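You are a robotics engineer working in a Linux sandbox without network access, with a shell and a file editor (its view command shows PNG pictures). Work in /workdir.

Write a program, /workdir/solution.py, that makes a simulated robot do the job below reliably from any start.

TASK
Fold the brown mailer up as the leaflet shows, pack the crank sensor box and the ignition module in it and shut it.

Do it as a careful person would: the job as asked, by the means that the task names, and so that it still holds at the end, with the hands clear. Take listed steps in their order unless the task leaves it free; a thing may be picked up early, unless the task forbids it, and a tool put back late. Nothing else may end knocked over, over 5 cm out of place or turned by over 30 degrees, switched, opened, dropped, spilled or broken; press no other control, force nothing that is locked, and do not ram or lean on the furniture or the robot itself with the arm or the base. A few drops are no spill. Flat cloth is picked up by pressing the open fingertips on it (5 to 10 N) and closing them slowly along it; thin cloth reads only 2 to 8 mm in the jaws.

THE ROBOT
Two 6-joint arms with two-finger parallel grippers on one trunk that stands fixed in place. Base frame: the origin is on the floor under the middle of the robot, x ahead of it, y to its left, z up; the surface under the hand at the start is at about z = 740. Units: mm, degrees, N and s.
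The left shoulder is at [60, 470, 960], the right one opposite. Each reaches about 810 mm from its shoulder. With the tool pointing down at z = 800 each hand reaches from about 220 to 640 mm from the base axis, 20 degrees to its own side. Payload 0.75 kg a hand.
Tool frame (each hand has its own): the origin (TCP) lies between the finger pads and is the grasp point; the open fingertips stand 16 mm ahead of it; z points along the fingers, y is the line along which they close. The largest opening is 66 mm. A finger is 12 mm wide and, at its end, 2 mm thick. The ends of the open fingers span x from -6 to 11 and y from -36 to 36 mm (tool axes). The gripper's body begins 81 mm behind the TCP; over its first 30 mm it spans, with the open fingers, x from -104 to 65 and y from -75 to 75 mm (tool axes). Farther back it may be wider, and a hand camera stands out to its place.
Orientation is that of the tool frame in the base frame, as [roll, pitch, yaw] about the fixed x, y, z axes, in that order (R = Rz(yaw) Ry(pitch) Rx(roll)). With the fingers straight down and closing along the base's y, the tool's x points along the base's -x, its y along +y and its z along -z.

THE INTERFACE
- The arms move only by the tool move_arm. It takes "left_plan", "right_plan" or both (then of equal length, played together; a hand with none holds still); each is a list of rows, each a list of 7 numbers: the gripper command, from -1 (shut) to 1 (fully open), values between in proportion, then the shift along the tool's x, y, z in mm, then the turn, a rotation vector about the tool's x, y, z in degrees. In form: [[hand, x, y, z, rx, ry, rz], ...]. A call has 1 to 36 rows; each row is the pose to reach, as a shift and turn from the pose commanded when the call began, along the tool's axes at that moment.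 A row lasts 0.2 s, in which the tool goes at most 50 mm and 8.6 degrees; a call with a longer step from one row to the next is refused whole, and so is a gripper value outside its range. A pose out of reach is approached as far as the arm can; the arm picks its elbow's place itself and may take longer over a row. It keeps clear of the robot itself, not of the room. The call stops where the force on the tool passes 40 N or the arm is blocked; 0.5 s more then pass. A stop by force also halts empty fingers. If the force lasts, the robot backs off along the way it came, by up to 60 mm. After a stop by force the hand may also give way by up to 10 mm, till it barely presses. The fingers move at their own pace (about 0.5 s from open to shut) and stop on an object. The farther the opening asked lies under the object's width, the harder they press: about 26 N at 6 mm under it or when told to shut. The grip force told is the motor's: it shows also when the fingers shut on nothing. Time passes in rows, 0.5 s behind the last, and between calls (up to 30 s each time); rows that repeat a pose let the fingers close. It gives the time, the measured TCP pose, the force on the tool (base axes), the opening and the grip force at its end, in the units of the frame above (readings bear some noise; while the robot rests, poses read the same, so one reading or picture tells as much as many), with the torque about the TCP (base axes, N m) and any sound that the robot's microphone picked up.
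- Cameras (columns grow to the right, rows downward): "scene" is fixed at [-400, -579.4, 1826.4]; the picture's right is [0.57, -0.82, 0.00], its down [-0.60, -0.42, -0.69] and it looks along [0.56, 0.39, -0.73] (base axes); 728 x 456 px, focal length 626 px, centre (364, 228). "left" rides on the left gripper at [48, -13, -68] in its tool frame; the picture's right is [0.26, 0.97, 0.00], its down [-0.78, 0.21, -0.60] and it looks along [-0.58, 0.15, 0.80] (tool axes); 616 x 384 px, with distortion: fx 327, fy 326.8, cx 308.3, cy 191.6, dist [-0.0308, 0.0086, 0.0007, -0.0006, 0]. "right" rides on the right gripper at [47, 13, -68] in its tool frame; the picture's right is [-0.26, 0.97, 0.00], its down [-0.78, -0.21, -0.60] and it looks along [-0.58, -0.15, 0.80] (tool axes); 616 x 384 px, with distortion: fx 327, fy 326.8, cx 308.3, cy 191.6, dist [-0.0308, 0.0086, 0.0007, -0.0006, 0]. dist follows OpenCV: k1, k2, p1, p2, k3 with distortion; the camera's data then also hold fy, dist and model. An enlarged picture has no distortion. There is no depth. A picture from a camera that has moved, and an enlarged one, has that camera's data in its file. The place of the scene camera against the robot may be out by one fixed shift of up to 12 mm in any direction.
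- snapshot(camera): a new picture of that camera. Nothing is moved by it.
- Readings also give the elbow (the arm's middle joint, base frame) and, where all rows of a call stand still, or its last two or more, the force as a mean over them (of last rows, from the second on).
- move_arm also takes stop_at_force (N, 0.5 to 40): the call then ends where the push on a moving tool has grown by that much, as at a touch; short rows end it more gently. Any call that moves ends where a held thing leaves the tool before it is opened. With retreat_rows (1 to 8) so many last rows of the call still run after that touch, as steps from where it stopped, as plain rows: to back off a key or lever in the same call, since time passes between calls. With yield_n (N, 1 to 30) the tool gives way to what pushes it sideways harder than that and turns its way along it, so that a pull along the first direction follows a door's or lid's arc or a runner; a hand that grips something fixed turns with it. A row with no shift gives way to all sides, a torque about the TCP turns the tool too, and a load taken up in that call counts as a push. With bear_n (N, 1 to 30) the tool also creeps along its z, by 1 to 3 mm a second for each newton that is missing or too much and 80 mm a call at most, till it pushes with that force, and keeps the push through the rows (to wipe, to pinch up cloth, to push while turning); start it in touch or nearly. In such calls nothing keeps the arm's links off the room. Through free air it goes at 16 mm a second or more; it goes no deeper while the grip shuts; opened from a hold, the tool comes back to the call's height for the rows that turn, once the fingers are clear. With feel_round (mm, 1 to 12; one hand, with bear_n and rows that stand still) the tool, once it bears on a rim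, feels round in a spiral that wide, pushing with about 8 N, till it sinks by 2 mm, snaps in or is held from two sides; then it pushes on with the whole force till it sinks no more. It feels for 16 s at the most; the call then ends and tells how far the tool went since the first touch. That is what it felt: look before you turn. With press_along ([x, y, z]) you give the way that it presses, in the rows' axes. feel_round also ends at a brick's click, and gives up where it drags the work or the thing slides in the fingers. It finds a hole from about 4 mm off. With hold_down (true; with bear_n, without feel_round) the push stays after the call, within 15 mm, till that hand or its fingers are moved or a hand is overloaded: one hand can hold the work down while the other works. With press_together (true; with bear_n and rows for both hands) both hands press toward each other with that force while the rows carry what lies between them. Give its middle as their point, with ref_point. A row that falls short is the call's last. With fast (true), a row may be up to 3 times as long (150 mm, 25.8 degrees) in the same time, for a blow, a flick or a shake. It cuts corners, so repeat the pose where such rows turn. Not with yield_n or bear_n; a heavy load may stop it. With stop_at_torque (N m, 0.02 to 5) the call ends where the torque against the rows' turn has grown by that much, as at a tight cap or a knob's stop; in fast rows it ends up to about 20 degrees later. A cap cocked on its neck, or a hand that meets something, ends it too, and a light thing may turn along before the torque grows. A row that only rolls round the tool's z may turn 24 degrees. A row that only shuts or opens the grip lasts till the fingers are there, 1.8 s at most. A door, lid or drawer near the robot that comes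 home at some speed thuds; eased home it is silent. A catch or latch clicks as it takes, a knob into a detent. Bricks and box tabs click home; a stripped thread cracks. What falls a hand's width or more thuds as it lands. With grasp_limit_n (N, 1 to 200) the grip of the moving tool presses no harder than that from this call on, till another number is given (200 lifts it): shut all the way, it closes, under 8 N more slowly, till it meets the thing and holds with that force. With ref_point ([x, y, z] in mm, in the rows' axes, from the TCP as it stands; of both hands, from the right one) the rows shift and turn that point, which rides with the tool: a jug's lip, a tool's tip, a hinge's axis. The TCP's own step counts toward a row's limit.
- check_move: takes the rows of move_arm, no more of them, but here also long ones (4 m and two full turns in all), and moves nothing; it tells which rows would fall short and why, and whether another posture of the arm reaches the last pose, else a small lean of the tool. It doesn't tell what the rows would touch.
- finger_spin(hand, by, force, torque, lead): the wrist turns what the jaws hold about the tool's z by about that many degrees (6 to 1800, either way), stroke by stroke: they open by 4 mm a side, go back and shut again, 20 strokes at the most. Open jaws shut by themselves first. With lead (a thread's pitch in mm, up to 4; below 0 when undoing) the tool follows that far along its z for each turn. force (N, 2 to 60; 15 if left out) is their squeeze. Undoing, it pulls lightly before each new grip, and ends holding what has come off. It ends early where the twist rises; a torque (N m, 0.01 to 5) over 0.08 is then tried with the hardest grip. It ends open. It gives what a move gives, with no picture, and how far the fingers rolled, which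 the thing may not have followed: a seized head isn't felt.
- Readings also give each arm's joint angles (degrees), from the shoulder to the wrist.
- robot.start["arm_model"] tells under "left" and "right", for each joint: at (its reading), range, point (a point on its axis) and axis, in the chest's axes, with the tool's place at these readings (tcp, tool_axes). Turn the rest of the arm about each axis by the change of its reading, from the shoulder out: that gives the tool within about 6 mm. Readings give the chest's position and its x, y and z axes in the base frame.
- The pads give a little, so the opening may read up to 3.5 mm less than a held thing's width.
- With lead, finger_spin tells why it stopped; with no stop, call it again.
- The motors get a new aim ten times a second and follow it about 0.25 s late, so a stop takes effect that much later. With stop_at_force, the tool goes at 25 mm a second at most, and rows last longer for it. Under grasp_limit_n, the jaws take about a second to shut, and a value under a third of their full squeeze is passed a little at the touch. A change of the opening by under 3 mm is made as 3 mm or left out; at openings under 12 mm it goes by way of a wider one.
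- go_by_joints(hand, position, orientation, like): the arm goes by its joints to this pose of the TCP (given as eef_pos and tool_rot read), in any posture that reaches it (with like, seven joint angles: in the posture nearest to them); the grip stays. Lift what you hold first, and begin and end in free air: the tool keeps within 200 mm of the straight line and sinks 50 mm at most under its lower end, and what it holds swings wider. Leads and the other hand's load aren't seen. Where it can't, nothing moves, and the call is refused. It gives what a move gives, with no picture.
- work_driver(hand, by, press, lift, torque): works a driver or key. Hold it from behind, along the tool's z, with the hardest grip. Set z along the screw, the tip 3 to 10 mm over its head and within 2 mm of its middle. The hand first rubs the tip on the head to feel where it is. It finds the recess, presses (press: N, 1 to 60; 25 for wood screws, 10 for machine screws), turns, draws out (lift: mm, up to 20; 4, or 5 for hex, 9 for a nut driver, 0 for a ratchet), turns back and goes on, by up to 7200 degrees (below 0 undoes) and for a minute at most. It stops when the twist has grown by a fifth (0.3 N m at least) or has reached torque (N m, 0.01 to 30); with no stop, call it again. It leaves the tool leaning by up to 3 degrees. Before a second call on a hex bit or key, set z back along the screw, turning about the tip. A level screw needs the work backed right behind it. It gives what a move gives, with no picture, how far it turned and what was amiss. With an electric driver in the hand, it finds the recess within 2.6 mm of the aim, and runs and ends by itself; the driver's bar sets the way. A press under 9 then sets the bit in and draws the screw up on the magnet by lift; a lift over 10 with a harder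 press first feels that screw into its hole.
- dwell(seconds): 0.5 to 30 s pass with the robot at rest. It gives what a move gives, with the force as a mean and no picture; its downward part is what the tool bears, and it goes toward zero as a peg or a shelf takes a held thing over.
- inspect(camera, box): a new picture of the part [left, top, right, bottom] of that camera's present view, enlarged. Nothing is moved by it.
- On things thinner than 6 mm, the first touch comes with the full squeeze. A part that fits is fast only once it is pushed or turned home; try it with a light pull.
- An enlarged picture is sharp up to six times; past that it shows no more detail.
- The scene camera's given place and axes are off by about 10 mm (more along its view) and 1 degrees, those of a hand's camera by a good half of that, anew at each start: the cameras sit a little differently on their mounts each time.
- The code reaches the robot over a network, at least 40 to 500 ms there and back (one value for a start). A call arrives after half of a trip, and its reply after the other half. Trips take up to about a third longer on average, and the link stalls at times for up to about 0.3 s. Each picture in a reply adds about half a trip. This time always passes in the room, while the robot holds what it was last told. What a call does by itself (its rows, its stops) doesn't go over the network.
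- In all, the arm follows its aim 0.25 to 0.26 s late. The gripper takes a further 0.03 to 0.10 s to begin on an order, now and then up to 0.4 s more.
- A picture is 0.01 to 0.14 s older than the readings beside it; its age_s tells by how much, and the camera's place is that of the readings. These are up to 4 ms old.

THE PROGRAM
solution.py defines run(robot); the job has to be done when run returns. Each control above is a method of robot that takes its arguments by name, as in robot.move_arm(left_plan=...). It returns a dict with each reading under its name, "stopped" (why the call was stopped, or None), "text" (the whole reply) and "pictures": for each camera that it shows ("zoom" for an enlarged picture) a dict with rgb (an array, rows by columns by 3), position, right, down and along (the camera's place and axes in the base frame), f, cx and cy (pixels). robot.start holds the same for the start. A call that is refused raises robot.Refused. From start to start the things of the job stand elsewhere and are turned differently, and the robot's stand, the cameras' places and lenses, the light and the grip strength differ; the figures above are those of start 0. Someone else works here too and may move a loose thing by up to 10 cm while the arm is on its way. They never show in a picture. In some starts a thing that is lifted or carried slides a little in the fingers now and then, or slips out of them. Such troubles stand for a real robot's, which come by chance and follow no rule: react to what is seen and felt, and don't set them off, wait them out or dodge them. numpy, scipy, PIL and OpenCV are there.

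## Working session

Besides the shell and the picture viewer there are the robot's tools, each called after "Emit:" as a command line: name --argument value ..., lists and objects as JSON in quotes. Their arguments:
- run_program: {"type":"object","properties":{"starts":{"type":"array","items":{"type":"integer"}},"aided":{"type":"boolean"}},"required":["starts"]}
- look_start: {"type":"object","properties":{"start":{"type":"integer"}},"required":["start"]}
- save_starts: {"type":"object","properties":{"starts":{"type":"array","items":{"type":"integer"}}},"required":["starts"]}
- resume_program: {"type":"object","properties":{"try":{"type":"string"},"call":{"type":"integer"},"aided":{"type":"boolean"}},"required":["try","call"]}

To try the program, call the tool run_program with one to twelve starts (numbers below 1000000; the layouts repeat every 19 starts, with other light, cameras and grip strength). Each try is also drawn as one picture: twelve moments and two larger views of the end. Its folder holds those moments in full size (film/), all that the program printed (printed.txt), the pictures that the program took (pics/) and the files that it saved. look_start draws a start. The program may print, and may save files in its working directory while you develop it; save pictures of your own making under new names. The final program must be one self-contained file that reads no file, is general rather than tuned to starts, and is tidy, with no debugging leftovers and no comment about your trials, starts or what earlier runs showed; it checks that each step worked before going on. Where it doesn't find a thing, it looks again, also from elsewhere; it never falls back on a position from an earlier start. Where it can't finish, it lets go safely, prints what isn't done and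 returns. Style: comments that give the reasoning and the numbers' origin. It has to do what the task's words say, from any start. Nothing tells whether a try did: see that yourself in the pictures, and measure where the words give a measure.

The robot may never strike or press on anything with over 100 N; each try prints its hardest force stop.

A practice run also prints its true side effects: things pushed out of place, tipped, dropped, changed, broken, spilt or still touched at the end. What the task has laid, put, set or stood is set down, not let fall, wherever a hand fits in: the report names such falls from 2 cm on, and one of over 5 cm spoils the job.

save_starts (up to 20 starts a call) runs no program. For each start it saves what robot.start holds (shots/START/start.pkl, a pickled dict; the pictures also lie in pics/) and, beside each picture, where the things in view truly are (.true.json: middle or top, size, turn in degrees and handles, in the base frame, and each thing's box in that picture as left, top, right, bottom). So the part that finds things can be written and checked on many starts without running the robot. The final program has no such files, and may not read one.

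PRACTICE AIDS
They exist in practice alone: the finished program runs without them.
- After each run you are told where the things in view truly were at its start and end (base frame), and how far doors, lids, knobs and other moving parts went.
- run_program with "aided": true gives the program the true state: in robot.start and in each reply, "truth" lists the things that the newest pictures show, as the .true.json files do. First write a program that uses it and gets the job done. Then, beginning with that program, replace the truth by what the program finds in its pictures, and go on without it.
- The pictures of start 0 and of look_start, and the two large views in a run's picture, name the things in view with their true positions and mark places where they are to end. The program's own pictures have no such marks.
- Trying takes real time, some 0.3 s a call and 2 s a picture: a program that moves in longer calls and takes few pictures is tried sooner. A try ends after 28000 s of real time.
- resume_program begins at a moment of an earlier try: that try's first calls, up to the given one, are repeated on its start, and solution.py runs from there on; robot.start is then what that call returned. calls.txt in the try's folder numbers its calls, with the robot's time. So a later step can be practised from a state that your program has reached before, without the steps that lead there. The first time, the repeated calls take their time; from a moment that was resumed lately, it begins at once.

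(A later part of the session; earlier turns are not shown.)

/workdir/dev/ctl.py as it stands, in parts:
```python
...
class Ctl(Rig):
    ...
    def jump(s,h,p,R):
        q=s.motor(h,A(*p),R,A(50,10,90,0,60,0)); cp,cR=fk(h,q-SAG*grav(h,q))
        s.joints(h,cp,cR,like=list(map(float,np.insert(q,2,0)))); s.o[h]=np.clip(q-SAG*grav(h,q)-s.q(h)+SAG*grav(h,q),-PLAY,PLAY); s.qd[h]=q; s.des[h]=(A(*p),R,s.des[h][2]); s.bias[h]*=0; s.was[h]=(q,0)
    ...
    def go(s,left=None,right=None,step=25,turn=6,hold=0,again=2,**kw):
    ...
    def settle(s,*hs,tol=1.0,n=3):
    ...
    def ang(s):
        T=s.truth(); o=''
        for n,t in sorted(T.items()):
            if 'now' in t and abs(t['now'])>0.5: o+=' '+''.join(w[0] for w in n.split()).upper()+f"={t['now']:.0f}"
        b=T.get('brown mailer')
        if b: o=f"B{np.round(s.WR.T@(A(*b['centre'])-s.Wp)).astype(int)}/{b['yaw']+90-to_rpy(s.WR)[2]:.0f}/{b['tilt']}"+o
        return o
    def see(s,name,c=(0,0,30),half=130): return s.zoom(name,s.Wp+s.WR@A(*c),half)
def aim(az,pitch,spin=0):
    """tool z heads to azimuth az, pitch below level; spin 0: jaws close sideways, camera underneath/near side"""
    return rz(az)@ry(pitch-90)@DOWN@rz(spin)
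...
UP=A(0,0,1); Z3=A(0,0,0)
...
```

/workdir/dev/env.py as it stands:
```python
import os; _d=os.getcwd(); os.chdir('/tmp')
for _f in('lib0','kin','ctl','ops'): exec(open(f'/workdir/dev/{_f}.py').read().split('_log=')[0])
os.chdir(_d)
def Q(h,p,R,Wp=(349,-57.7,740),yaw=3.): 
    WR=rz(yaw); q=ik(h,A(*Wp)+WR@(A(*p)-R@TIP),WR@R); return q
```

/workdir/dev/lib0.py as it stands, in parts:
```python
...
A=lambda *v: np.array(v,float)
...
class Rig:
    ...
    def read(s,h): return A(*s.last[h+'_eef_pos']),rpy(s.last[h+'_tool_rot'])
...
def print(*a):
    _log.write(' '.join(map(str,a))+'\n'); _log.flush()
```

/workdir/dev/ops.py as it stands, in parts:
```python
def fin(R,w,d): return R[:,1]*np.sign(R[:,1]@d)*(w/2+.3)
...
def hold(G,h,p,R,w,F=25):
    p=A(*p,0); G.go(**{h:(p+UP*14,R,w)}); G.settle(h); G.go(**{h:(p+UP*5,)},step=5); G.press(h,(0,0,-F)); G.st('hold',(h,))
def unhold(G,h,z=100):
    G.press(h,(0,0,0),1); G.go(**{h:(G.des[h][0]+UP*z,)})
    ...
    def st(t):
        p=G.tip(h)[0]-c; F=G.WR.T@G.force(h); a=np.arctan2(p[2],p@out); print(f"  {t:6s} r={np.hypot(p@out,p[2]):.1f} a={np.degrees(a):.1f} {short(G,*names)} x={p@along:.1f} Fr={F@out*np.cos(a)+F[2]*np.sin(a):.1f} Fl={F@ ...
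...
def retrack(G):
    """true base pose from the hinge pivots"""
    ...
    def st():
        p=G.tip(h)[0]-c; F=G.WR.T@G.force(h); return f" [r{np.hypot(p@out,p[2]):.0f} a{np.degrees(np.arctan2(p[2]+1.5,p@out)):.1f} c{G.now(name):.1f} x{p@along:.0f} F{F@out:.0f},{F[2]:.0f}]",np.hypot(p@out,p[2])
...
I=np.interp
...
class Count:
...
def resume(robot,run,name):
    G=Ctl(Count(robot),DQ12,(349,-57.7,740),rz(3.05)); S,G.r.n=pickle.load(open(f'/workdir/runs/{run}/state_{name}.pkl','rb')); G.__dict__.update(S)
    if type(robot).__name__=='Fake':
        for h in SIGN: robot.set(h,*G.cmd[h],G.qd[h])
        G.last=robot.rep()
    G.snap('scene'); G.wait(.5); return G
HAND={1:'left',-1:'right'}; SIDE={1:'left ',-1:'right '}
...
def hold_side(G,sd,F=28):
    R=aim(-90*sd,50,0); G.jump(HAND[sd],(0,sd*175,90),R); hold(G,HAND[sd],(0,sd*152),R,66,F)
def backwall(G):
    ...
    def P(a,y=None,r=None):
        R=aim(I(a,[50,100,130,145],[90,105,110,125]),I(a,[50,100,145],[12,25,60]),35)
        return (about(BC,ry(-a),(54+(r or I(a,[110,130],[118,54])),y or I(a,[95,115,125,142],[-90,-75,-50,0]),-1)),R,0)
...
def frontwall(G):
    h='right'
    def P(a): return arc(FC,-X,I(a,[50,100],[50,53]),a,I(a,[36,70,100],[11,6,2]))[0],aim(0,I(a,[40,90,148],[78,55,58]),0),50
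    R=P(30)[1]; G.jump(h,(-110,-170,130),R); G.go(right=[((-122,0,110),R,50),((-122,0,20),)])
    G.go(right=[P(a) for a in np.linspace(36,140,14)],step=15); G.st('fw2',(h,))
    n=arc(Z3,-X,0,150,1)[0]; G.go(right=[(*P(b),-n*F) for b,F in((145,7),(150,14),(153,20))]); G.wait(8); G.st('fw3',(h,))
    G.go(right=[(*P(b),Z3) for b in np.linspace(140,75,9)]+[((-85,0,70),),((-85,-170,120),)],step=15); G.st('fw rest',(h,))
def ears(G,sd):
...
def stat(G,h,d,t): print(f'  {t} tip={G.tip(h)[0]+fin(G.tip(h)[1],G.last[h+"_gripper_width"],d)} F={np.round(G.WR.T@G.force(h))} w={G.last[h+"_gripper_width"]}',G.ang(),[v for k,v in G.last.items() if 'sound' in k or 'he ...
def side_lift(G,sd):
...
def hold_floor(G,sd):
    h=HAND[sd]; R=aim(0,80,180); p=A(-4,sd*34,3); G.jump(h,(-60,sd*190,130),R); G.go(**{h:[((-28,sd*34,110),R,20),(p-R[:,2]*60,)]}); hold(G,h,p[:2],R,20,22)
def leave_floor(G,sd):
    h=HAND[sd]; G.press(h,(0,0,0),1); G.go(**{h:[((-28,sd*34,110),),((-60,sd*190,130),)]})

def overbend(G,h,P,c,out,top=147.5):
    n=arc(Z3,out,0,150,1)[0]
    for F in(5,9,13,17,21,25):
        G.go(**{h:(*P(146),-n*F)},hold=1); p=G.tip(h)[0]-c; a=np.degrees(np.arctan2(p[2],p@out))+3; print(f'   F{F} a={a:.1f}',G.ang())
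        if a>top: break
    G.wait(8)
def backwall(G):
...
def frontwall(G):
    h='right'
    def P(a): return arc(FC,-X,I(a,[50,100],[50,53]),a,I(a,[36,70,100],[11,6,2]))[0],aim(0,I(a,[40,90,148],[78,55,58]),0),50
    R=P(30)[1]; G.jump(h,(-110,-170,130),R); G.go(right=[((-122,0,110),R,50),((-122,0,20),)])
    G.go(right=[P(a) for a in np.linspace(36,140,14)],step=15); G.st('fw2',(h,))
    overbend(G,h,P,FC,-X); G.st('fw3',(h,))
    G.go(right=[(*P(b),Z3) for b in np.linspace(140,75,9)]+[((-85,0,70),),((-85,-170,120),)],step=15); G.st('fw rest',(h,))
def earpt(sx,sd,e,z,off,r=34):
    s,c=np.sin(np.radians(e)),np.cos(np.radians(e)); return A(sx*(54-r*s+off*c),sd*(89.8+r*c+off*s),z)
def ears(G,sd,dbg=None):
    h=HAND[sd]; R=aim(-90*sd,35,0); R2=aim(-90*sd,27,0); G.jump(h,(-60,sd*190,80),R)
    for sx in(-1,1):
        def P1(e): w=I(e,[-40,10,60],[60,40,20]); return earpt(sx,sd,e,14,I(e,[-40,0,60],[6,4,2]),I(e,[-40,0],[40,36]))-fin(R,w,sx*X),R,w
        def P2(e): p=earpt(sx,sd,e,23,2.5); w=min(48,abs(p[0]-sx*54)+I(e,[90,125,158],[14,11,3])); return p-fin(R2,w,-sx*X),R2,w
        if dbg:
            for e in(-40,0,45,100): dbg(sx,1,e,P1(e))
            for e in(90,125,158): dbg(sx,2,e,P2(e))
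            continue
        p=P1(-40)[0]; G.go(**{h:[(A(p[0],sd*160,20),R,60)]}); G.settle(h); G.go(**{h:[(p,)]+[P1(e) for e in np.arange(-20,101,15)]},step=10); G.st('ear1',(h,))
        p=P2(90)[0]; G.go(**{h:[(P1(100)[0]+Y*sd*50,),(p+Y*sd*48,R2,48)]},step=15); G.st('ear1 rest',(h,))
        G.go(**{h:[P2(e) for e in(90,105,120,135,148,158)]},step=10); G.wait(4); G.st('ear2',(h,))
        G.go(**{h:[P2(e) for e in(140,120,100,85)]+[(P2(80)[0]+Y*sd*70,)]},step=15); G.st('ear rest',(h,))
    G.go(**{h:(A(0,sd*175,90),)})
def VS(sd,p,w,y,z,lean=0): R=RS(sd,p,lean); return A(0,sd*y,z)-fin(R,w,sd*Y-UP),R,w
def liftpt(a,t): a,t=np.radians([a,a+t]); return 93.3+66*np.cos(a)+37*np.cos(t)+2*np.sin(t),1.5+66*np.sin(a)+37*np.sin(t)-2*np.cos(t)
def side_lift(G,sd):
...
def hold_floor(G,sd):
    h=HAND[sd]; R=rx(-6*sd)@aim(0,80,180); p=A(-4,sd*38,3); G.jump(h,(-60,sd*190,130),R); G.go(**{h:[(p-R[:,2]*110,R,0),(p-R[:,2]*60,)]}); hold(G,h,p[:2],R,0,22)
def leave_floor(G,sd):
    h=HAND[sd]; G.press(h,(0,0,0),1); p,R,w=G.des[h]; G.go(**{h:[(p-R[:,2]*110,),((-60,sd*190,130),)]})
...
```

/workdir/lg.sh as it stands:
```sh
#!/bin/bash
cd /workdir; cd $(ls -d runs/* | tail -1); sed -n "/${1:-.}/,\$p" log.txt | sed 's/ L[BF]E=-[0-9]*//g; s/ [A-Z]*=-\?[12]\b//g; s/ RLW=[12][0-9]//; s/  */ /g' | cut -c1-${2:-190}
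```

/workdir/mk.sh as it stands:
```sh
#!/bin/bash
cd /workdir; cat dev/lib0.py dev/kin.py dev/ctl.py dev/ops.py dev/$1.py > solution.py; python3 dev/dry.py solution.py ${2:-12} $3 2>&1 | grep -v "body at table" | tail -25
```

```bash
cd /workdir
cat >> dev/ops.py <<'E'
def snd(G): return [l for l in G.last['text'].split('\n') if 'click' in l or 'sound' in l or 'hear' in l] or ''
def rollpt(sd,s,zo=None):
    a=np.radians(s); d=I(s,[30,90,125,150,180],[27,33,40,45,50]); b=np.radians(s-I(s,[30,125,180],[5,5,8])); yi=93.3-d*np.sin(b)+2*np.cos(a); zi=64.5+d*np.cos(b)+2*np.sin(a)
    zo=min(45,zi-I(s,[125,180],[6,0])); yo=95.3; w=np.hypot(yo-yi,zi-zo)-.6; p=np.degrees(np.arctan2(yo-yi,zi-zo))
    return VS(sd,p,w,yo,zo,I(p,[55,85],[0,20]))+(-UP*I(s,[100,150],[0,9]),)
def side_roll(G,sd):
    h=HAND[sd]; out=sd*Y; st=lambda t: (stat(G,h,out-UP,t),snd(G) and print(snd(G)))
    G.go(**{h:[VS(sd,24,66,260,40),VS(sd,24,40,230,25)]})
    for seg in([VS(sd,24,40,160,25),VS(sd,20,50,135,28),VS(sd,18,50,115,38),rollpt(sd,35)],[rollpt(sd,s) for s in(50,65,80,95)],[rollpt(sd,s) for s in(105,115,125)],[rollpt(sd,s) for s in(135,145,155)],[rollpt(sd,s) for s in(162,170)],[rollpt(sd,s) for s in(175,180)]):
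        r=G.go(**{h:seg},step=10,turn=4,hold=1); st(f'w{seg[-1][2]:.0f}')
        if r['stopped']: return
    G.go(**{h:(None,None,2)},hold=2); st('sq')
    G.go(**{h:(None,None,24,Z3)},hold=2); st('open'); G.go(**{h:(G.des[h][0]+UP*70,)}); st('done')
E
cat > dev/e22.py <<'E'
def run(robot):
    G=resume(robot,'035_start12','liftR'); side_roll(G,-1); G.see('end',(0,-60,40),100)
E
python3 - <<'E'
exec(open('/workdir/dev/env.py').read())
for s in(35,50,65,80,95,105,115,125,135,145,155,162,170,175,180):
    p,R,w,F=rollpt(-1,s); print(s,p+fin(R,w,-Y-UP),p-fin(R,w,-Y-UP),round(w),round(np.degrees(np.arctan2(-R[2,2],R[1,2]))))
E
./mk.sh e22
```

```text
35 [  0.  -95.3  45. ] [ -0.  -81.2  89.5] 46 18
50 [  0.  -95.3  45. ] [ -0.  -74.1  86.5] 46 27
65 [  0.  -95.3  45. ] [ -0.  -67.7  81.6] 45 37
80 [  0.  -95.3  45. ] [ -0.  -62.7  74.8] 44 48
95 [  0.  -95.3  45. ] [ -0.  -59.1  66.5] 41 59
105 [  0.  -95.3  45. ] [ -0.  -57.3  60.2] 40 68
115 [  0.  -95.3  45. ] [ -0.  -56.7  53.3] 39 78
125 [  0.  -95.3  40.1] [ -0.  -57.5  46.1] 38 81
135 [  0.  -95.3  34.3] [ -0.  -59.5  39.2] 36 82
145 [  0.  -95.3  28.7] [ -0.  -62.7  32.5] 32 83
155 [  0.  -95.3  23.6] [ -0.  -67.4  26.3] 27 84
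162 [  0.  -95.3  20.6] [ -0.  -71.5  22.5] 23 85
170 [  0.  -95.3  17.6] [ -0.  -76.8  18.7] 18 87
175 [  0.  -95.3  16.2] [ -0.  -80.5  16.7] 14 88
180 [  0.  -95.3  15. ] [  0.  -84.3  15. ] 10 90
dry ok 13 calls 21 s
```

Emit:
resume_program --try "035_start12" --call 163 --aided true

```text
start 12: the program ran to its end; ended at 351 s after 14 calls; force stops 0; side effects: pk box right inner is still touched; pk box left side is still touched; pk box left roll is still touched; picture: runs/037_start12/film.png
truly, at the start (base frame, mm): brown mailer middle [349.0, -58.0, 741.0], turned -87.0 degrees; crank sensor box middle [336.0, -364.0, 749.0], turned 153.0 degrees; brown mailer inside top [353.0, -57.0, 743.0], turned -87.0 degrees; ignition module middle [399.0, 300.0, 748.0], turned -128.0 degrees; brown mailer left wall top middle [340.0, 102.0, 742.0], turned to -0.0 degrees (shut 90.0, open 0.0); brown mailer left outer wall middle [342.0, 67.0, 742.0], turned to -0.0 degrees (shut 90.0, open 0.0); brown mailer left inner wall middle [338.0, 136.0, 742.0], turned to -0.0 degrees (shut 90.0, open 0.0); brown mailer left front ear middle [259.0, 51.0, 742.0], turned to -0.0 degrees (shut 90.0, open 0.0); brown mailer left back ear middle [427.0, 60.0, 741.0], turned to 0.0 degrees (shut 90.0, open 0.0); brown mailer front wall middle [264.0, -62.0, 741.0], turned to 0.0 degrees (shut 90.0, open 0.0); brown mailer back wall middle [434.0, -53.0, 741.0], turned to -0.0 degrees (shut 90.0, open 0.0); brown mailer left lid wing middle [513.0, 57.0, 741.0], turned to 0.0 degrees (shut 90.0, open 0.0); brown mailer right inner wall middle [359.0, -252.0, 741.0], turned to -0.0 degrees (shut 90.0, open 0.0); brown mailer right wall top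 middle [358.0, -217.0, 741.0], turned to -0.0 degrees (shut 90.0, open 0.0); brown mailer right outer wall middle [356.0, -183.0, 741.0], turned to -0.0 degrees (shut 90.0, open 0.0); brown mailer right front ear middle [271.0, -176.0, 741.0], turned to -0.0 degrees (shut 90.0, open 0.0)
truly, at the end (base frame, mm): brown mailer middle [417.0, 1.0, 782.0], turned -92.0 degrees; brown mailer inside top [421.0, 1.0, 783.0], turned -92.0 degrees; ignition module middle [403.0, 303.0, 748.0], turned -128.0 degrees; brown mailer right outer wall middle [415.0, -81.0, 837.0], turned to 90.3 degrees (shut 90.0, open 0.0); brown mailer right inner wall middle [415.0, -69.0, 839.0], turned to 122.0 degrees (shut 90.0, open 0.0); brown mailer left wall top middle [422.0, 155.0, 741.0], turned to 14.7 degrees (shut 90.0, open 0.0); brown mailer right front ear middle [379.0, -76.0, 838.0], turned to 89.7 degrees (shut 90.0, open 0.0); brown mailer right wall top middle [415.0, -69.0, 868.0], turned to 47.6 degrees (shut 90.0, open 0.0); brown mailer left outer wall middle [421.0, 122.0, 749.0], turned to 0.6 degrees (shut 90.0, open 0.0); brown mailer left inner wall middle [423.0, 190.0, 742.0], turned to 0.1 degrees (shut 90.0, open 0.0); brown mailer left front ear middle [384.0, 99.0, 791.0], turned to 87.1 degrees (shut 90.0, open 0.0); brown mailer left back ear middle [492.0, 113.0, 779.0], turned to -27.9 degrees (shut 90.0, open 0.0); brown mailer front wall middle [358.0, 11.0, 811.0], turned to 78.7 degrees (shut 90.0, open 0.0); brown mailer right lid wing middle [485.0, -72.0, 920.0], turned to 16.9 degrees (shut 90.0, open 0.0); brown mailer back wall middle [478.0, 7.0, 812.0], turned to 78.7 degrees (shut 90.0, open 0.0); brown mailer left lid wing middle [498.0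, 130.0, 864.0], turned to 0.1 degrees (shut 90.0, open 0.0)
truly, parts that move: brown mailer left wall top turns from 90 (shut) to 0 (open) degrees: -0 at the start, -0.1 to 14.7 on the way, 14.7 at the end; brown mailer left outer wall turns from 90 (shut) to 0 (open) degrees: -0 at the start, -0.2 to 0.7 on the way, 0.6 at the end; brown mailer left inner wall turns from 90 (shut) to 0 (open) degrees: -0 at the start, -0 to 0.1 on the way, 0.1 at the end; brown mailer left front ear turns from 90 (shut) to 0 (open) degrees: -0 at the start, -26.5 to 158.6 on the way, 87.1 at the end; brown mailer left back ear turns from 90 (shut) to 0 (open) degrees: 0 at the start, -72.5 to 0.1 on the way, -27.9 at the end; brown mailer front wall turns from 90 (shut) to 0 (open) degrees: 0 at the start, 0 to 147.6 on the way, 78.7 at the end; brown mailer back wall turns from 90 (shut) to 0 (open) degrees: -0 at the start, -0 to 160.8 on the way, 78.7 at the end; brown mailer left lid wing turns from 90 (shut) to 0 (open) degrees: 0 at the start, 0 to 0.1 on the way, 0.1 at the end
```

```bash
cd /workdir; ./lg.sh
```

```text
 w46 tip=[ -0.8 -96.4 44.3] F=[-3. -3. 2.] w=45.8 B[0 0 2]/-0/0 BW=77 FW=78 LFE=87 RBE=94 RFE=94 RIW=19 ROW=91 RWT=5 
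 w41 tip=[ 2.6 -95.6 47.4] F=[-1. -2. 1.] w=42.8 B[0 0 2]/-0/0 BW=77 FW=78 LFE=87 RBE=116 RFE=117 RIW=34 ROW=95 RWT=51 
 w38 tip=[ -1.6 -93.1 39.2] F=[-2. -2. 4.] w=37.2 B[0 0 2]/-0/0 BW=77 FW=77 LFE=87 RBE=101 RFE=101 RIW=70 ROW=93 RWT=61 
 w27 tip=[ -0.9 -92.7 24.8] F=[ 1. 1. 10.] w=28.4 B[0 1 2]/-0/0 BW=77 FW=77 LFE=87 RBE=96 RFE=96 RIW=99 ROW=92 RWT=56 
 w18 tip=[ -1.2 -92.6 23.1] F=[-5. -4. 16.] w=20.6 B[0 1 2]/-0/0 BW=77 FW=77 LFE=87 RBE=90 RFE=90 RIW=110 ROW=90 RWT=54 
 w10 tip=[ -1.2 -92.8 21.5] F=[-4. -3. 15.] w=13.6 B[0 1 1]/-0/0 BW=78 FW=78 LFE=87 RBE=90 RFE=90 RIW=119 ROW=90 RWT=54 
 sq tip=[ -1.2 -92.4 20.8] F=[-6. -8. 18.] w=9.4 B[0 1 1]/-0/0 BW=78 FW=78 LFE=87 RBE=90 RFE=90 RIW=123 ROW=90 RWT=55 
 open tip=[ -3.4 -93.4 15.8] F=[ 0. 3. -2.] w=24.6 B[0 1 2]/-0/0 BW=78 FW=78 LFE=87 RBE=90 RFE=90 RIW=118 ROW=90 RWT=45 
 done tip=[ -7.2 -89.2 82. ] F=[ 4. 9. -7.] w=25.8 B[-2 5 42]/-1/15 BW=79 FW=79 LFE=87 LWT=15 RBE=90 RFE=90 RIW=122 ROW=90 RWT=47 
```

```bash
cd /workdir
python3 - <<'E'
s=open('dev/ops.py').read()
s=s.replace("""        if a>top: break
    G.wait(8)""","""        if a>top: break
    G.go(**{h:(*P(146),-n*max(F-8,3))}); G.wait(8)""")
s=s.replace("I(e,[90,125,158],[14,11,3])); return p-fin(R2","I(e,[90,105,115,158],[14,9,2,1])); return p-fin(R2")
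s=s.replace("for e in(90,105,120,135,148,158)]},step=10); G.wait(4)","for e in(90,105,115,125,135,148,158)]},step=10); G.wait(4)")
s=s.replace("I(e,[-40,0,60],[6,4,2]),I(e,[-40,0],[40,36])","I(e,[-40,0,60],[8,4,2]),I(e,[-40,0],[42,36])")
s=s.replace("p=A(*p,0); G.go(**{h:(p+UP*14,R,w)})","p=A(*p,0)[:3]; G.go(**{h:(p+UP*14,R,w)})")
s+='''
def hold_top(G,sd,F=20):
    R=aim(-90*sd,55,0); G.jump(HAND[sd],(-15,sd*120,130),R); hold(G,HAND[sd],(-15,sd*90,64),R,30,F)
'''
open('dev/ops.py','w').write(s)
E
cat > dev/e21.py <<'E'
def run(robot):
    G=resume(robot,'032_start12','placed')
    hold_side(G,1); backwall(G); retrack(G); frontwall(G); retrack(G); G.mark('walls'); ears(G,-1); retrack(G); G.mark('earsR')
    unhold(G,'left',60); hold_side(G,-1); ears(G,1); unhold(G,'right',60); retrack(G); G.mark('ears')
    hold_floor(G,1); side_lift(G,-1); leave_floor(G,1); hold_side(G,1); retrack(G); G.mark('liftR'); side_roll(G,-1); G.mark('rollR'); G.see('end',(0,0,80),200)
E
./mk.sh e21
```

```text
!! call 81: hands near (np.float64(15.0), (np.int64(67), np.int64(23)))
dry ok 100 calls 228 s
```

Emit:
resume_program --try "032_start12" --call 64 --aided true

```text
start 12: the program ran to its end; ended at 359 s after 119 calls; force stops 0; side effects: pk box right inner is still touched; pk box left roll is still touched; picture: runs/038_start12/film.png
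truly, at the start (base frame, mm): brown mailer middle [349.0, -58.0, 741.0], turned -87.0 degrees; crank sensor box middle [336.0, -364.0, 749.0], turned 153.0 degrees; brown mailer inside top [353.0, -57.0, 743.0], turned -87.0 degrees; ignition module middle [399.0, 300.0, 748.0], turned -128.0 degrees; brown mailer left wall top middle [340.0, 102.0, 742.0], turned to -0.0 degrees (shut 90.0, open 0.0); brown mailer left outer wall middle [342.0, 67.0, 742.0], turned to -0.0 degrees (shut 90.0, open 0.0); brown mailer left inner wall middle [338.0, 136.0, 742.0], turned to -0.0 degrees (shut 90.0, open 0.0); brown mailer left front ear middle [259.0, 51.0, 742.0], turned to -0.0 degrees (shut 90.0, open 0.0); brown mailer left back ear middle [427.0, 60.0, 741.0], turned to 0.0 degrees (shut 90.0, open 0.0); brown mailer front wall middle [264.0, -62.0, 741.0], turned to 0.0 degrees (shut 90.0, open 0.0); brown mailer back wall middle [434.0, -53.0, 741.0], turned to -0.0 degrees (shut 90.0, open 0.0); brown mailer left lid wing middle [513.0, 57.0, 741.0], turned to 0.0 degrees (shut 90.0, open 0.0); brown mailer right inner wall middle [359.0, -252.0, 741.0], turned to -0.0 degrees (shut 90.0, open 0.0); brown mailer right wall top middle [358.0, -217.0, 741.0], turned to -0.0 degrees (shut 90.0, open 0.0); brown mailer right outer wall middle [356.0, -183.0, 741.0], turned to -0.0 degrees (shut 90.0, open 0.0); brown mailer right front ear middle [271.0, -176.0, 741.0], turned to -0.0 degrees (shut 90.0, open 0.0)
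truly, at the end (base frame, mm): brown mailer middle [431.0, 4.0, 774.0], turned -82.0 degrees; crank sensor box middle [336.0, -364.0, 749.0], turned 153.0 degrees; brown mailer inside top [435.0, 5.0, 775.0], turned -82.0 degrees; ignition module middle [398.0, 307.0, 748.0], turned -128.0 degrees; brown mailer right outer wall middle [442.0, -79.0, 825.0], turned to 89.8 degrees (shut 90.0, open 0.0); brown mailer right inner wall middle [441.0, -70.0, 826.0], turned to 110.6 degrees (shut 90.0, open 0.0); brown mailer left wall top middle [410.0, 160.0, 741.0], turned to 11.7 degrees (shut 90.0, open 0.0); brown mailer right wall top middle [441.0, -70.0, 856.0], turned to 64.6 degrees (shut 90.0, open 0.0); brown mailer right front ear middle [407.0, -80.0, 825.0], turned to 89.5 degrees (shut 90.0, open 0.0); brown mailer left inner wall middle [405.0, 193.0, 742.0], turned to 0.1 degrees (shut 90.0, open 0.0); brown mailer left outer wall middle [414.0, 126.0, 748.0], turned to 0.7 degrees (shut 90.0, open 0.0); brown mailer left back ear middle [459.0, 122.0, 782.0], turned to 37.4 degrees (shut 90.0, open 0.0); brown mailer left front ear middle [383.0, 95.0, 787.0], turned to 87.7 degrees (shut 90.0, open 0.0); brown mailer right lid wing middle [505.0, -64.0, 909.0], turned to 16.9 degrees (shut 90.0, open 0.0); brown mailer front wall middle [372.0, 3.0, 804.0], turned to 81.6 degrees (shut 90.0, open 0.0); brown mailer back wall middle [488.0, 19.0, 804.0], turned to 81.7 degrees (shut 90.0, open 0.0)
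truly, parts that move: brown mailer left wall top turns from 90 (shut) to 0 (open) degrees: -0 at the start, -0.1 to 11.7 on the way, 11.7 at the end; brown mailer left outer wall turns from 90 (shut) to 0 (open) degrees: -0 at the start, -0.1 to 0.7 on the way, 0.7 at the end; brown mailer left inner wall turns from 90 (shut) to 0 (open) degrees: -0 at the start, -0 to 0.1 on the way, 0.1 at the end; brown mailer left front ear turns from 90 (shut) to 0 (open) degrees: -0 at the start, -16.7 to 157.3 on the way, 87.7 at the end; brown mailer left back ear turns from 90 (shut) to 0 (open) degrees: 0 at the start, -31.9 to 97 on the way, 37.4 at the end; brown mailer front wall turns from 90 (shut) to 0 (open) degrees: 0 at the start, 0 to 144.3 on the way, 81.6 at the end; brown mailer back wall turns from 90 (shut) to 0 (open) degrees: -0 at the start, -0 to 149.3 on the way, 81.7 at the end; brown mailer left lid wing turns from 90 (shut) to 0 (open) degrees: 0 at the start, 0 to 0.1 on the way, 0.1 at the end
```

```bash
cd /workdir; ./lg.sh | sed 's/tip=//; s/ e=\[[^]]*\]//'
```

```text
hold t=116 | L [ 1.8 150.3 6.2] F=[ 3. -7. 22.] w=66 B[ 0 -2 2]/-0/0 BW=51
bw2 t=127 | R [22.6 -7.8 42.6] F=[-3. -5. 1.] w=0 B[-1 -2 1]/-0/0 BW=131 FW=25
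 F5 a=136.6 B[-1 -2 1]/-0/0 BW=137 FW=25
 F9 a=139.8 B[-1 -2 1]/-0/0 BW=140 FW=25 RBE=-6
 F13 a=142.4 B[-1 -2 1]/-0/0 BW=142 FW=25 RBE=-11
 F17 a=144.9 B[-1 -2 1]/-0/0 BW=145 FW=25 RBE=-17
 F21 a=147.1 B[-1 -2 1]/-0/0 BW=147 FW=25 RBE=-23
 F25 a=149.2 B[-1 -2 1]/-0/0 BW=149 FW=25 RBE=-28
bw3 t=143 | R [11.6 -6.6 30.2] F=[ 4. -1. 7.] w=0 B[-2 -2 1]/-1/0 BW=149 FW=25 RBE=-32
bw rest t=148 | R [ 84.1 -171.5 68.8] F=[ 3. 0. -1.] w=0 B[-2 -2 2]/-1/0 BW=88 FW=25 RBE=-16
 retrack [-1.7 -1.2 0. ] -0.9
fw2 t=157 | R [-20.8 6.8 40.1] F=[-5. -4. 3.] w=50 B[4 1 2]/1/0 BW=88 FW=131 RBE=-16
 F5 a=140.6 B[4 1 2]/1/0 BW=88 FW=138 RBE=-16
 F9 a=142.5 B[4 1 1]/1/0 BW=88 FW=139 RBE=-16 RFE=-6
 F13 a=144.2 B[4 1 1]/1/0 BW=88 FW=141 RBE=-16 RFE=-8
 F17 a=146.2 B[4 1 1]/1/0 BW=88 FW=142 RBE=-16 RFE=-12
 F21 a=147.8 B[4 1 1]/1/0 BW=88 FW=144 RBE=-16 RFE=-16
fw3 t=172 | R [-13.7 4.1 31. ] F=[-3. 3. 4.] w=50 B[4 1 2]/1/0 BW=88 FW=143 RBE=-16 RFE=-16
fw rest t=177 | R [ -84.4 -169.5 119.3] F=[ 2. 3. -2.] w=50 B[4 1 2]/1/0 BW=88 FW=85 RFE=-5
 retrack [4.1 1.2 0. ] 1.2
MARK walls 93
ear1 t=188 | R [ -6.9 -86.3 14.2] F=[-3. -3. 1.] w=19 B[0 0 2]/0/0 BW=88 FW=84 RBE=-16 RFE=100
ear1 rest t=191 | R [ -45.5 -139.2 21.6] F=[ 2. 1. -3.] w=48 B[0 0 2]/0/0 FW=84 RBE=-16 RFE=49
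ear2 t=198 | R [-47.1 -61.4 22.1] F=[-1. -2. 1.] w=16 B[1 0 2]/0/0 BW=88 FW=87 RBE=-16 RFE=156
ear rest t=201 | R [ -45.3 -167.6 21.7] F=[ 2. 1. -4.] w=47 B[1 0 2]/0/0 FW=82 RBE=-16 RFE=90
ear1 t=209 | R [ 9. -87.4 14.9] F=[-3. -3. 1.] w=20 B[1 0 2]/0/0 BW=87 FW=82 RBE=98 RFE=90
ear1 rest t=212 | R [ 44.6 -140.3 22.7] F=[-3. 0. 2.] w=48 B[1 0 2]/0/0 BW=87 RBE=49 RFE=90
ear2 t=219 | R [ 48. -59.8 22.7] F=[-5. -3. 3.] w=16 B[16 2 2]/5/0 BW=75 FW=82 RBE=140 RFE=90
ear rest t=221 | R [ 44.4 -168.6 20.1] F=[ 3. 1. -4.] w=48 B[15 1 2]/4/0 FW=74 RBE=81 RFE=74
 retrack [14.7 1.7 0. ] 4.5
MARK earsR 113
hold t=233 | R [ 0.4 -152.3 5.9] F=[ 3. 2. 30.] w=65 B[0 1 2]/-0/0 FW=74 RBE=81 RFE=74
ear1 t=245 | L [-5.6 85.9 15.2] F=[-2. 3. 2.] w=19 B[0 1 2]/-0/0 BW=71 FW=84 LFE=102 RBE=81 RFE=74
ear1 rest t=247 | L [-43.5 140.9 24.4] F=[1. 0. 1.] w=48 B[0 1 2]/-0/0 FW=83 LFE=50 RBE=81 RFE=74
ear2 t=254 | L [-44.5 60.4 24. ] F=[-2. 3. 2.] w=16 B[ 1 -1 2]/-0/0 BW=71 FW=89 LFE=157 RBE=81 RFE=74
ear rest t=257 | L [-44.3 167.6 23.4] F=[ 0. -1. -4.] w=48 B[ 1 -1 2]/-0/0 BW=71 FW=83 LFE=91 RBE=81 RFE=74
ear1 t=264 | L [10.2 88.3 13.6] F=[-2. 3. 2.] w=19 B[1 0 2]/-0/0 BW=85 LBE=97 LFE=92 RBE=81 RFE=74
ear1 rest t=266 | L [ 45. 142.8 23.5] F=[-2. 0. 3.] w=48 B[1 0 2]/-0/0 BW=85 LBE=49 LFE=88 RBE=81 RFE=74
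ear2 t=274 | L [50.6 61.5 22.4] F=[-2. 3. 1.] w=16 B[ 1 -1 2]/-0/0 BW=91 LBE=25 LFE=88 RBE=81 RFE=74
ear rest t=276 | L [ 45.5 168.2 22.1] F=[ 2. -2. -3.] w=48 B[ 1 -1 2]/-0/0 BW=89 LBE=37 LFE=88 RBE=81 RFE=74
 retrack [ 1.5 -0. 0. ] -0.2
MARK ears 142
hold t=291 | L [-4.1 39. 3.5] F=[ 1. -1. 22.] w=0 B[0 0 1]/-0/0 BW=89 FW=83 LBE=37 LFE=88 RBE=81 RFE=74
 edge [ -0.9 -221.9 0.3] F=[ -4. -10. 1.] w=66.0 B[0 0 1]/-0/0 BW=89 FW=83 LBE=37 LFE=88 RBE=81 RFE=74 
 a15 [ -1.2 -215. 28.6] F=[ 0. -9. 0.] w=66.0 B[-1 2 1]/-0/0 BW=89 FW=83 LBE=37 LFE=88 RBE=81 RFE=74 RIW=13 RWT=13 
 a31 [ -9.7 -178.5 56.1] F=[-0. -0. -2.] w=65.6 B[-1 2 1]/-0/0 BW=89 FW=83 LBE=37 LFE=88 RBE=81 RFE=74 RIW=15 
 curl [ -0.5 -239.6 8.6] F=[-3. 1. 2.] w=65.6 B[-1 2 1]/-0/0 BW=89 FW=83 LBE=37 LFE=88 RFE=74 RIW=15 
 under [ -0.8 -195.8 4. ] F=[-4. 0. 1.] w=49.6 B[-1 2 1]/-0/0 BW=89 FW=83 LBE=37 LFE=88 RBE=81 RFE=74 RIW=15 
 L40 [ -0.4 -156.7 76.1] F=[-0. -2. -2.] w=44.8 B[-1 2 1]/-0/0 BW=88 FW=82 LBE=37 LFE=88 RBE=81 RFE=75 RIW=30 ROW=36 RWT=8 
 L94 [ 1.8 -64.9 91.7] F=[-4. -4. 3.] w=44.6 B[-1 2 1]/-0/0 BW=82 FW=81 LBE=37 LFE=88 RBE=94 RFE=94 RIW=37 ROW=91 RWT=13 
 rest [ 0.2 -228.3 69.2] F=[1. 1. 1.] w=44.6 B[-1 2 1]/-0/0 BW=82 FW=81 LBE=37 LFE=88 RFE=90 RIW=18 ROW=50 
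hold t=339 | L [ 2.4 151.5 6.3] F=[ 3. -7. 25.] w=66 B[ 1 -1 2]/-0/0 FW=81 LBE=37 LFE=88 RBE=81 RFE=90 RIW=18 ROW=50
 retrack [ 1.1 -1. 0. ] -0.4
MARK liftR 172
 w46 [ 0.8 -97.4 43.3] F=[-2. -3. 0.] w=47.2 B[0 0 2]/0/0 BW=81 FW=81 LBE=37 LFE=88 RBE=90 RFE=90 RIW=21 ROW=90 RWT=4 
 w41 [ 3.9 -97.4 46.9] F=[-0. -1. 0.] w=41.4 B[0 0 2]/0/0 BW=81 FW=81 LBE=37 LFE=88 RBE=105 RFE=104 RIW=38 ROW=92 RWT=52 
 w38 [ -2.9 -94.3 36.8] F=[-4. -2. 4.] w=38.6 B[0 0 2]/0/0 BW=81 FW=81 LBE=37 LFE=88 RBE=93 RFE=94 RIW=55 ROW=90 RWT=77 
 w27 [ -8.9 -96.6 11.4] F=[-0. 1. 1.] w=28.4 B[0 0 2]/0/0 BW=82 FW=81 LBE=37 LFE=88 RBE=89 RFE=89 RIW=90 ROW=89 RWT=74 
 w18 [ -9.6 -93.4 7.1] F=[-2. -1. 3.] w=18.2 B[0 0 2]/0/0 BW=82 FW=81 LBE=37 LFE=88 RBE=89 RFE=89 RIW=98 ROW=89 RWT=74 
 w10 [ -9.1 -92.7 6.7] F=[-4. -2. 5.] w=11.2 B[0 0 2]/0/0 BW=82 FW=81 LBE=37 LFE=88 RBE=90 RFE=90 RIW=108 ROW=90 RWT=70 
 sq [ -8.7 -92.3 6.7] F=[-4. -3. 6.] w=8.4 B[0 0 1]/0/0 BW=82 FW=82 LBE=37 LFE=88 RBE=90 RFE=90 RIW=111 ROW=90 RWT=69 
 open [ -5.5 -97.2 9.5] F=[-1. 2. -2.] w=24.4 B[0 0 2]/0/0 BW=82 FW=82 LBE=37 LFE=88 RBE=89 RFE=89 RIW=104 ROW=89 RWT=66 
 done [ -6.1 -93.4 78.9] F=[ 2. 4. -4.] w=25.0 B[ 0 3 34]/0/12 BW=82 FW=82 LBE=37 LFE=88 LWT=12 RBE=90 RFE=90 RIW=111 ROW=90 RWT=65 
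MARK rollR 182
```

```bash
cd /workdir
python3 - <<'E'
s=open('dev/ops.py').read()
i=s.rindex('def ears(G,sd,dbg'); j=s.index('def VS(')
s=s[:i]+'''def ears(G,sd,dbg=None):
    h=HAND[sd]; R=aim(-90*sd,35,0); R2=aim(-90*sd,27,0); G.jump(h,(-60,sd*190,80),R)
    for sx in(-1,1):
        def P1(e): w=I(e,[-40,10,60,100],[60,40,20,12]); return earpt(sx,sd,e,14,I(e,[-40,0,60],[8,4,2]),I(e,[-40,0],[42,36]))-fin(R,w,sx*X),R,w
        def P2(e): p=earpt(sx,sd,e,23,2.5); w=min(48,abs(p[0]-sx*54)+I(e,[90,105,115,158],[14,9,2,1])); return p-fin(R2,w,-sx*X),R2,w
        p=P1(-40)[0]; G.go(**{h:[(A(p[0],sd*160,20),R,60)]}); G.settle(h); G.go(**{h:[(p,)]+[P1(e) for e in np.arange(-20,111,13)]},step=10); G.st('ear1',(h,))
        p,_,w=P2(35); G.go(**{h:[P1(e) for e in(95,80,65,50)]+[(P1(50)[0]+Y*sd*20,),(p+Y*sd*15,R2,w),(p,)]},step=15); G.st('ear1 rest',(h,))
        G.go(**{h:[P2(e) for e in(48,62,76,90,105,115,125,135,148,158)]},step=10); G.wait(4); G.st('ear2',(h,))
        G.go(**{h:[P2(e) for e in(140,125,115,105,90,80)]+[(P2(80)[0]+Y*sd*70,)]},step=15); G.st('ear rest',(h,))
    G.go(**{h:(A(0,sd*175,90),)})
def seat(G,sd):
    h=HAND[sd]; R=aim(-90*sd,40,0); G.go(**{h:[(A(0,sd*130,85),R,44),(A(0,sd*85,72),)]}); G.settle(h)
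    G.go(**{h:[(A(0,sd*85,55),),(None,None,None,-6*UP)]},step=5,hold=1); G.st('seat',(h,))
    G.go(**{h:[(A(0,sd*85,58),None,None,Z3),(A(0,sd*87,75),),(A(0,sd*175,100),)]},step=12); G.st('seated',(h,))
'''+s[j:]
s=s.replace("def overbend(G,h,P,c,out,top=147.5):","def overbend(G,h,P,c,out,top=149.5):").replace("for F in(5,9,13,17,21,25):","for F in(6,12,17,21,25,28,31):").replace("print(f'   F{F} a={a:.1f}',G.ang())\n        if a>top: break","\n        if a>top: break").replace("    G.go(**{h:(*P(146),-n*max(F-8,3))})","    print(f'   F{F} a={a:.1f}',G.ang()); G.go(**{h:(*P(146),-n*max(F-8,3))})")
s=s.replace("I(a,[50,100],[50,53]),a,I(a,[36,70,100],[11,6,2]))[0]","I(a,[50,100],[50,51]),a,I(a,[36,70,100],[11,6,2]))[0]")
open('dev/ops.py','w').write(s)
E
cat > dev/e21.py <<'E'
def run(robot):
    G=resume(robot,'032_start12','placed')
    hold_side(G,1); backwall(G); retrack(G); frontwall(G); retrack(G); G.mark('walls'); ears(G,-1); retrack(G); G.mark('earsR')
    unhold(G,'left',60); hold_side(G,-1); retrack(G); ears(G,1); seat(G,1); unhold(G,'right',60); retrack(G); G.mark('ears')
    hold_floor(G,1); side_lift(G,-1); leave_floor(G,1); hold_side(G,1); retrack(G); G.mark('liftR'); side_roll(G,-1); G.mark('rollR'); G.see('end',(0,0,80),200)
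E
./mk.sh e21
```

```text
!! call 86: hands near (np.float64(15.0), (np.int64(67), np.int64(23)))
dry ok 105 calls 242 s
```

Emit:
resume_program --try "032_start12" --call 64 --aided true

```text
start 12: the program ran to its end; ended at 375 s after 126 calls; force stops 0; side effects: pk box right side is still touched; pk box right inner is still touched; pk box left side is still touched; pk box left roll is still touched; picture: runs/039_start12/film.png
truly, at the start (base frame, mm): brown mailer middle [349.0, -58.0, 741.0], turned -87.0 degrees; crank sensor box middle [336.0, -364.0, 749.0], turned 153.0 degrees; brown mailer inside top [353.0, -57.0, 743.0], turned -87.0 degrees; ignition module middle [399.0, 300.0, 748.0], turned -128.0 degrees; brown mailer left wall top middle [340.0, 102.0, 742.0], turned to -0.0 degrees (shut 90.0, open 0.0); brown mailer left outer wall middle [342.0, 67.0, 742.0], turned to -0.0 degrees (shut 90.0, open 0.0); brown mailer left inner wall middle [338.0, 136.0, 742.0], turned to -0.0 degrees (shut 90.0, open 0.0); brown mailer left front ear middle [259.0, 51.0, 742.0], turned to -0.0 degrees (shut 90.0, open 0.0); brown mailer left back ear middle [427.0, 60.0, 741.0], turned to 0.0 degrees (shut 90.0, open 0.0); brown mailer front wall middle [264.0, -62.0, 741.0], turned to 0.0 degrees (shut 90.0, open 0.0); brown mailer back wall middle [434.0, -53.0, 741.0], turned to -0.0 degrees (shut 90.0, open 0.0); brown mailer left lid wing middle [513.0, 57.0, 741.0], turned to 0.0 degrees (shut 90.0, open 0.0); brown mailer right inner wall middle [359.0, -252.0, 741.0], turned to -0.0 degrees (shut 90.0, open 0.0); brown mailer right wall top middle [358.0, -217.0, 741.0], turned to -0.0 degrees (shut 90.0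, open 0.0); brown mailer right outer wall middle [356.0, -183.0, 741.0], turned to -0.0 degrees (shut 90.0, open 0.0); brown mailer right front ear middle [271.0, -176.0, 741.0], turned to -0.0 degrees (shut 90.0, open 0.0)
truly, at the end (base frame, mm): brown mailer middle [407.0, 1.0, 778.0], turned -89.0 degrees; crank sensor box middle [336.0, -364.0, 749.0], turned 153.0 degrees; brown mailer inside top [411.0, 2.0, 780.0], turned -89.0 degrees; ignition module middle [399.0, 300.0, 748.0], turned -128.0 degrees; brown mailer right inner wall middle [408.0, -62.0, 836.0], turned to 112.0 degrees (shut 90.0, open 0.0); brown mailer right outer wall middle [409.0, -83.0, 831.0], turned to 89.3 degrees (shut 90.0, open 0.0); brown mailer left wall top middle [403.0, 157.0, 741.0], turned to 14.0 degrees (shut 90.0, open 0.0); brown mailer right wall top middle [408.0, -73.0, 863.0], turned to 38.9 degrees (shut 90.0, open 0.0); brown mailer right front ear middle [377.0, -80.0, 829.0], turned to 89.5 degrees (shut 90.0, open 0.0); brown mailer left outer wall middle [403.0, 123.0, 749.0], turned to -0.7 degrees (shut 90.0, open 0.0); brown mailer left inner wall middle [402.0, 191.0, 742.0], turned to 0.1 degrees (shut 90.0, open 0.0); brown mailer left front ear middle [372.0, 100.0, 786.0], turned to 76.8 degrees (shut 90.0, open 0.0); brown mailer left back ear middle [447.0, 98.0, 793.0], turned to 89.8 degrees (shut 90.0, open 0.0); brown mailer front wall middle [351.0, 7.0, 809.0], turned to 87.9 degrees (shut 90.0, open 0.0); brown mailer back wall middle [472.0, 10.0, 807.0], turned to 68.1 degrees (shut 90.0, open 0.0); brown mailer right lid wing middle [491.0, -66.0, 911.0], turned to 44.8 degrees (shut 90.0, open 0.0)
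truly, parts that move: brown mailer left wall top turns from 90 (shut) to 0 (open) degrees: -0 at the start, -0.1 to 14 on the way, 14 at the end; brown mailer left outer wall turns from 90 (shut) to 0 (open) degrees: -0 at the start, -0.7 to 0.3 on the way, -0.7 at the end; brown mailer left inner wall turns from 90 (shut) to 0 (open) degrees: -0 at the start, -0 to 0.1 on the way, 0.1 at the end; brown mailer left front ear turns from 90 (shut) to 0 (open) degrees: -0 at the start, -25.8 to 157.2 on the way, 76.8 at the end; brown mailer left back ear turns from 90 (shut) to 0 (open) degrees: 0 at the start, -40.5 to 155.6 on the way, 89.8 at the end; brown mailer front wall turns from 90 (shut) to 0 (open) degrees: 0 at the start, 0 to 147.6 on the way, 87.9 at the end; brown mailer back wall turns from 90 (shut) to 0 (open) degrees: -0 at the start, -0 to 151.1 on the way, 68.1 at the end; brown mailer left lid wing turns from 90 (shut) to 0 (open) degrees: 0 at the start, 0 to 0.1 on the way, 0.1 at the end
```

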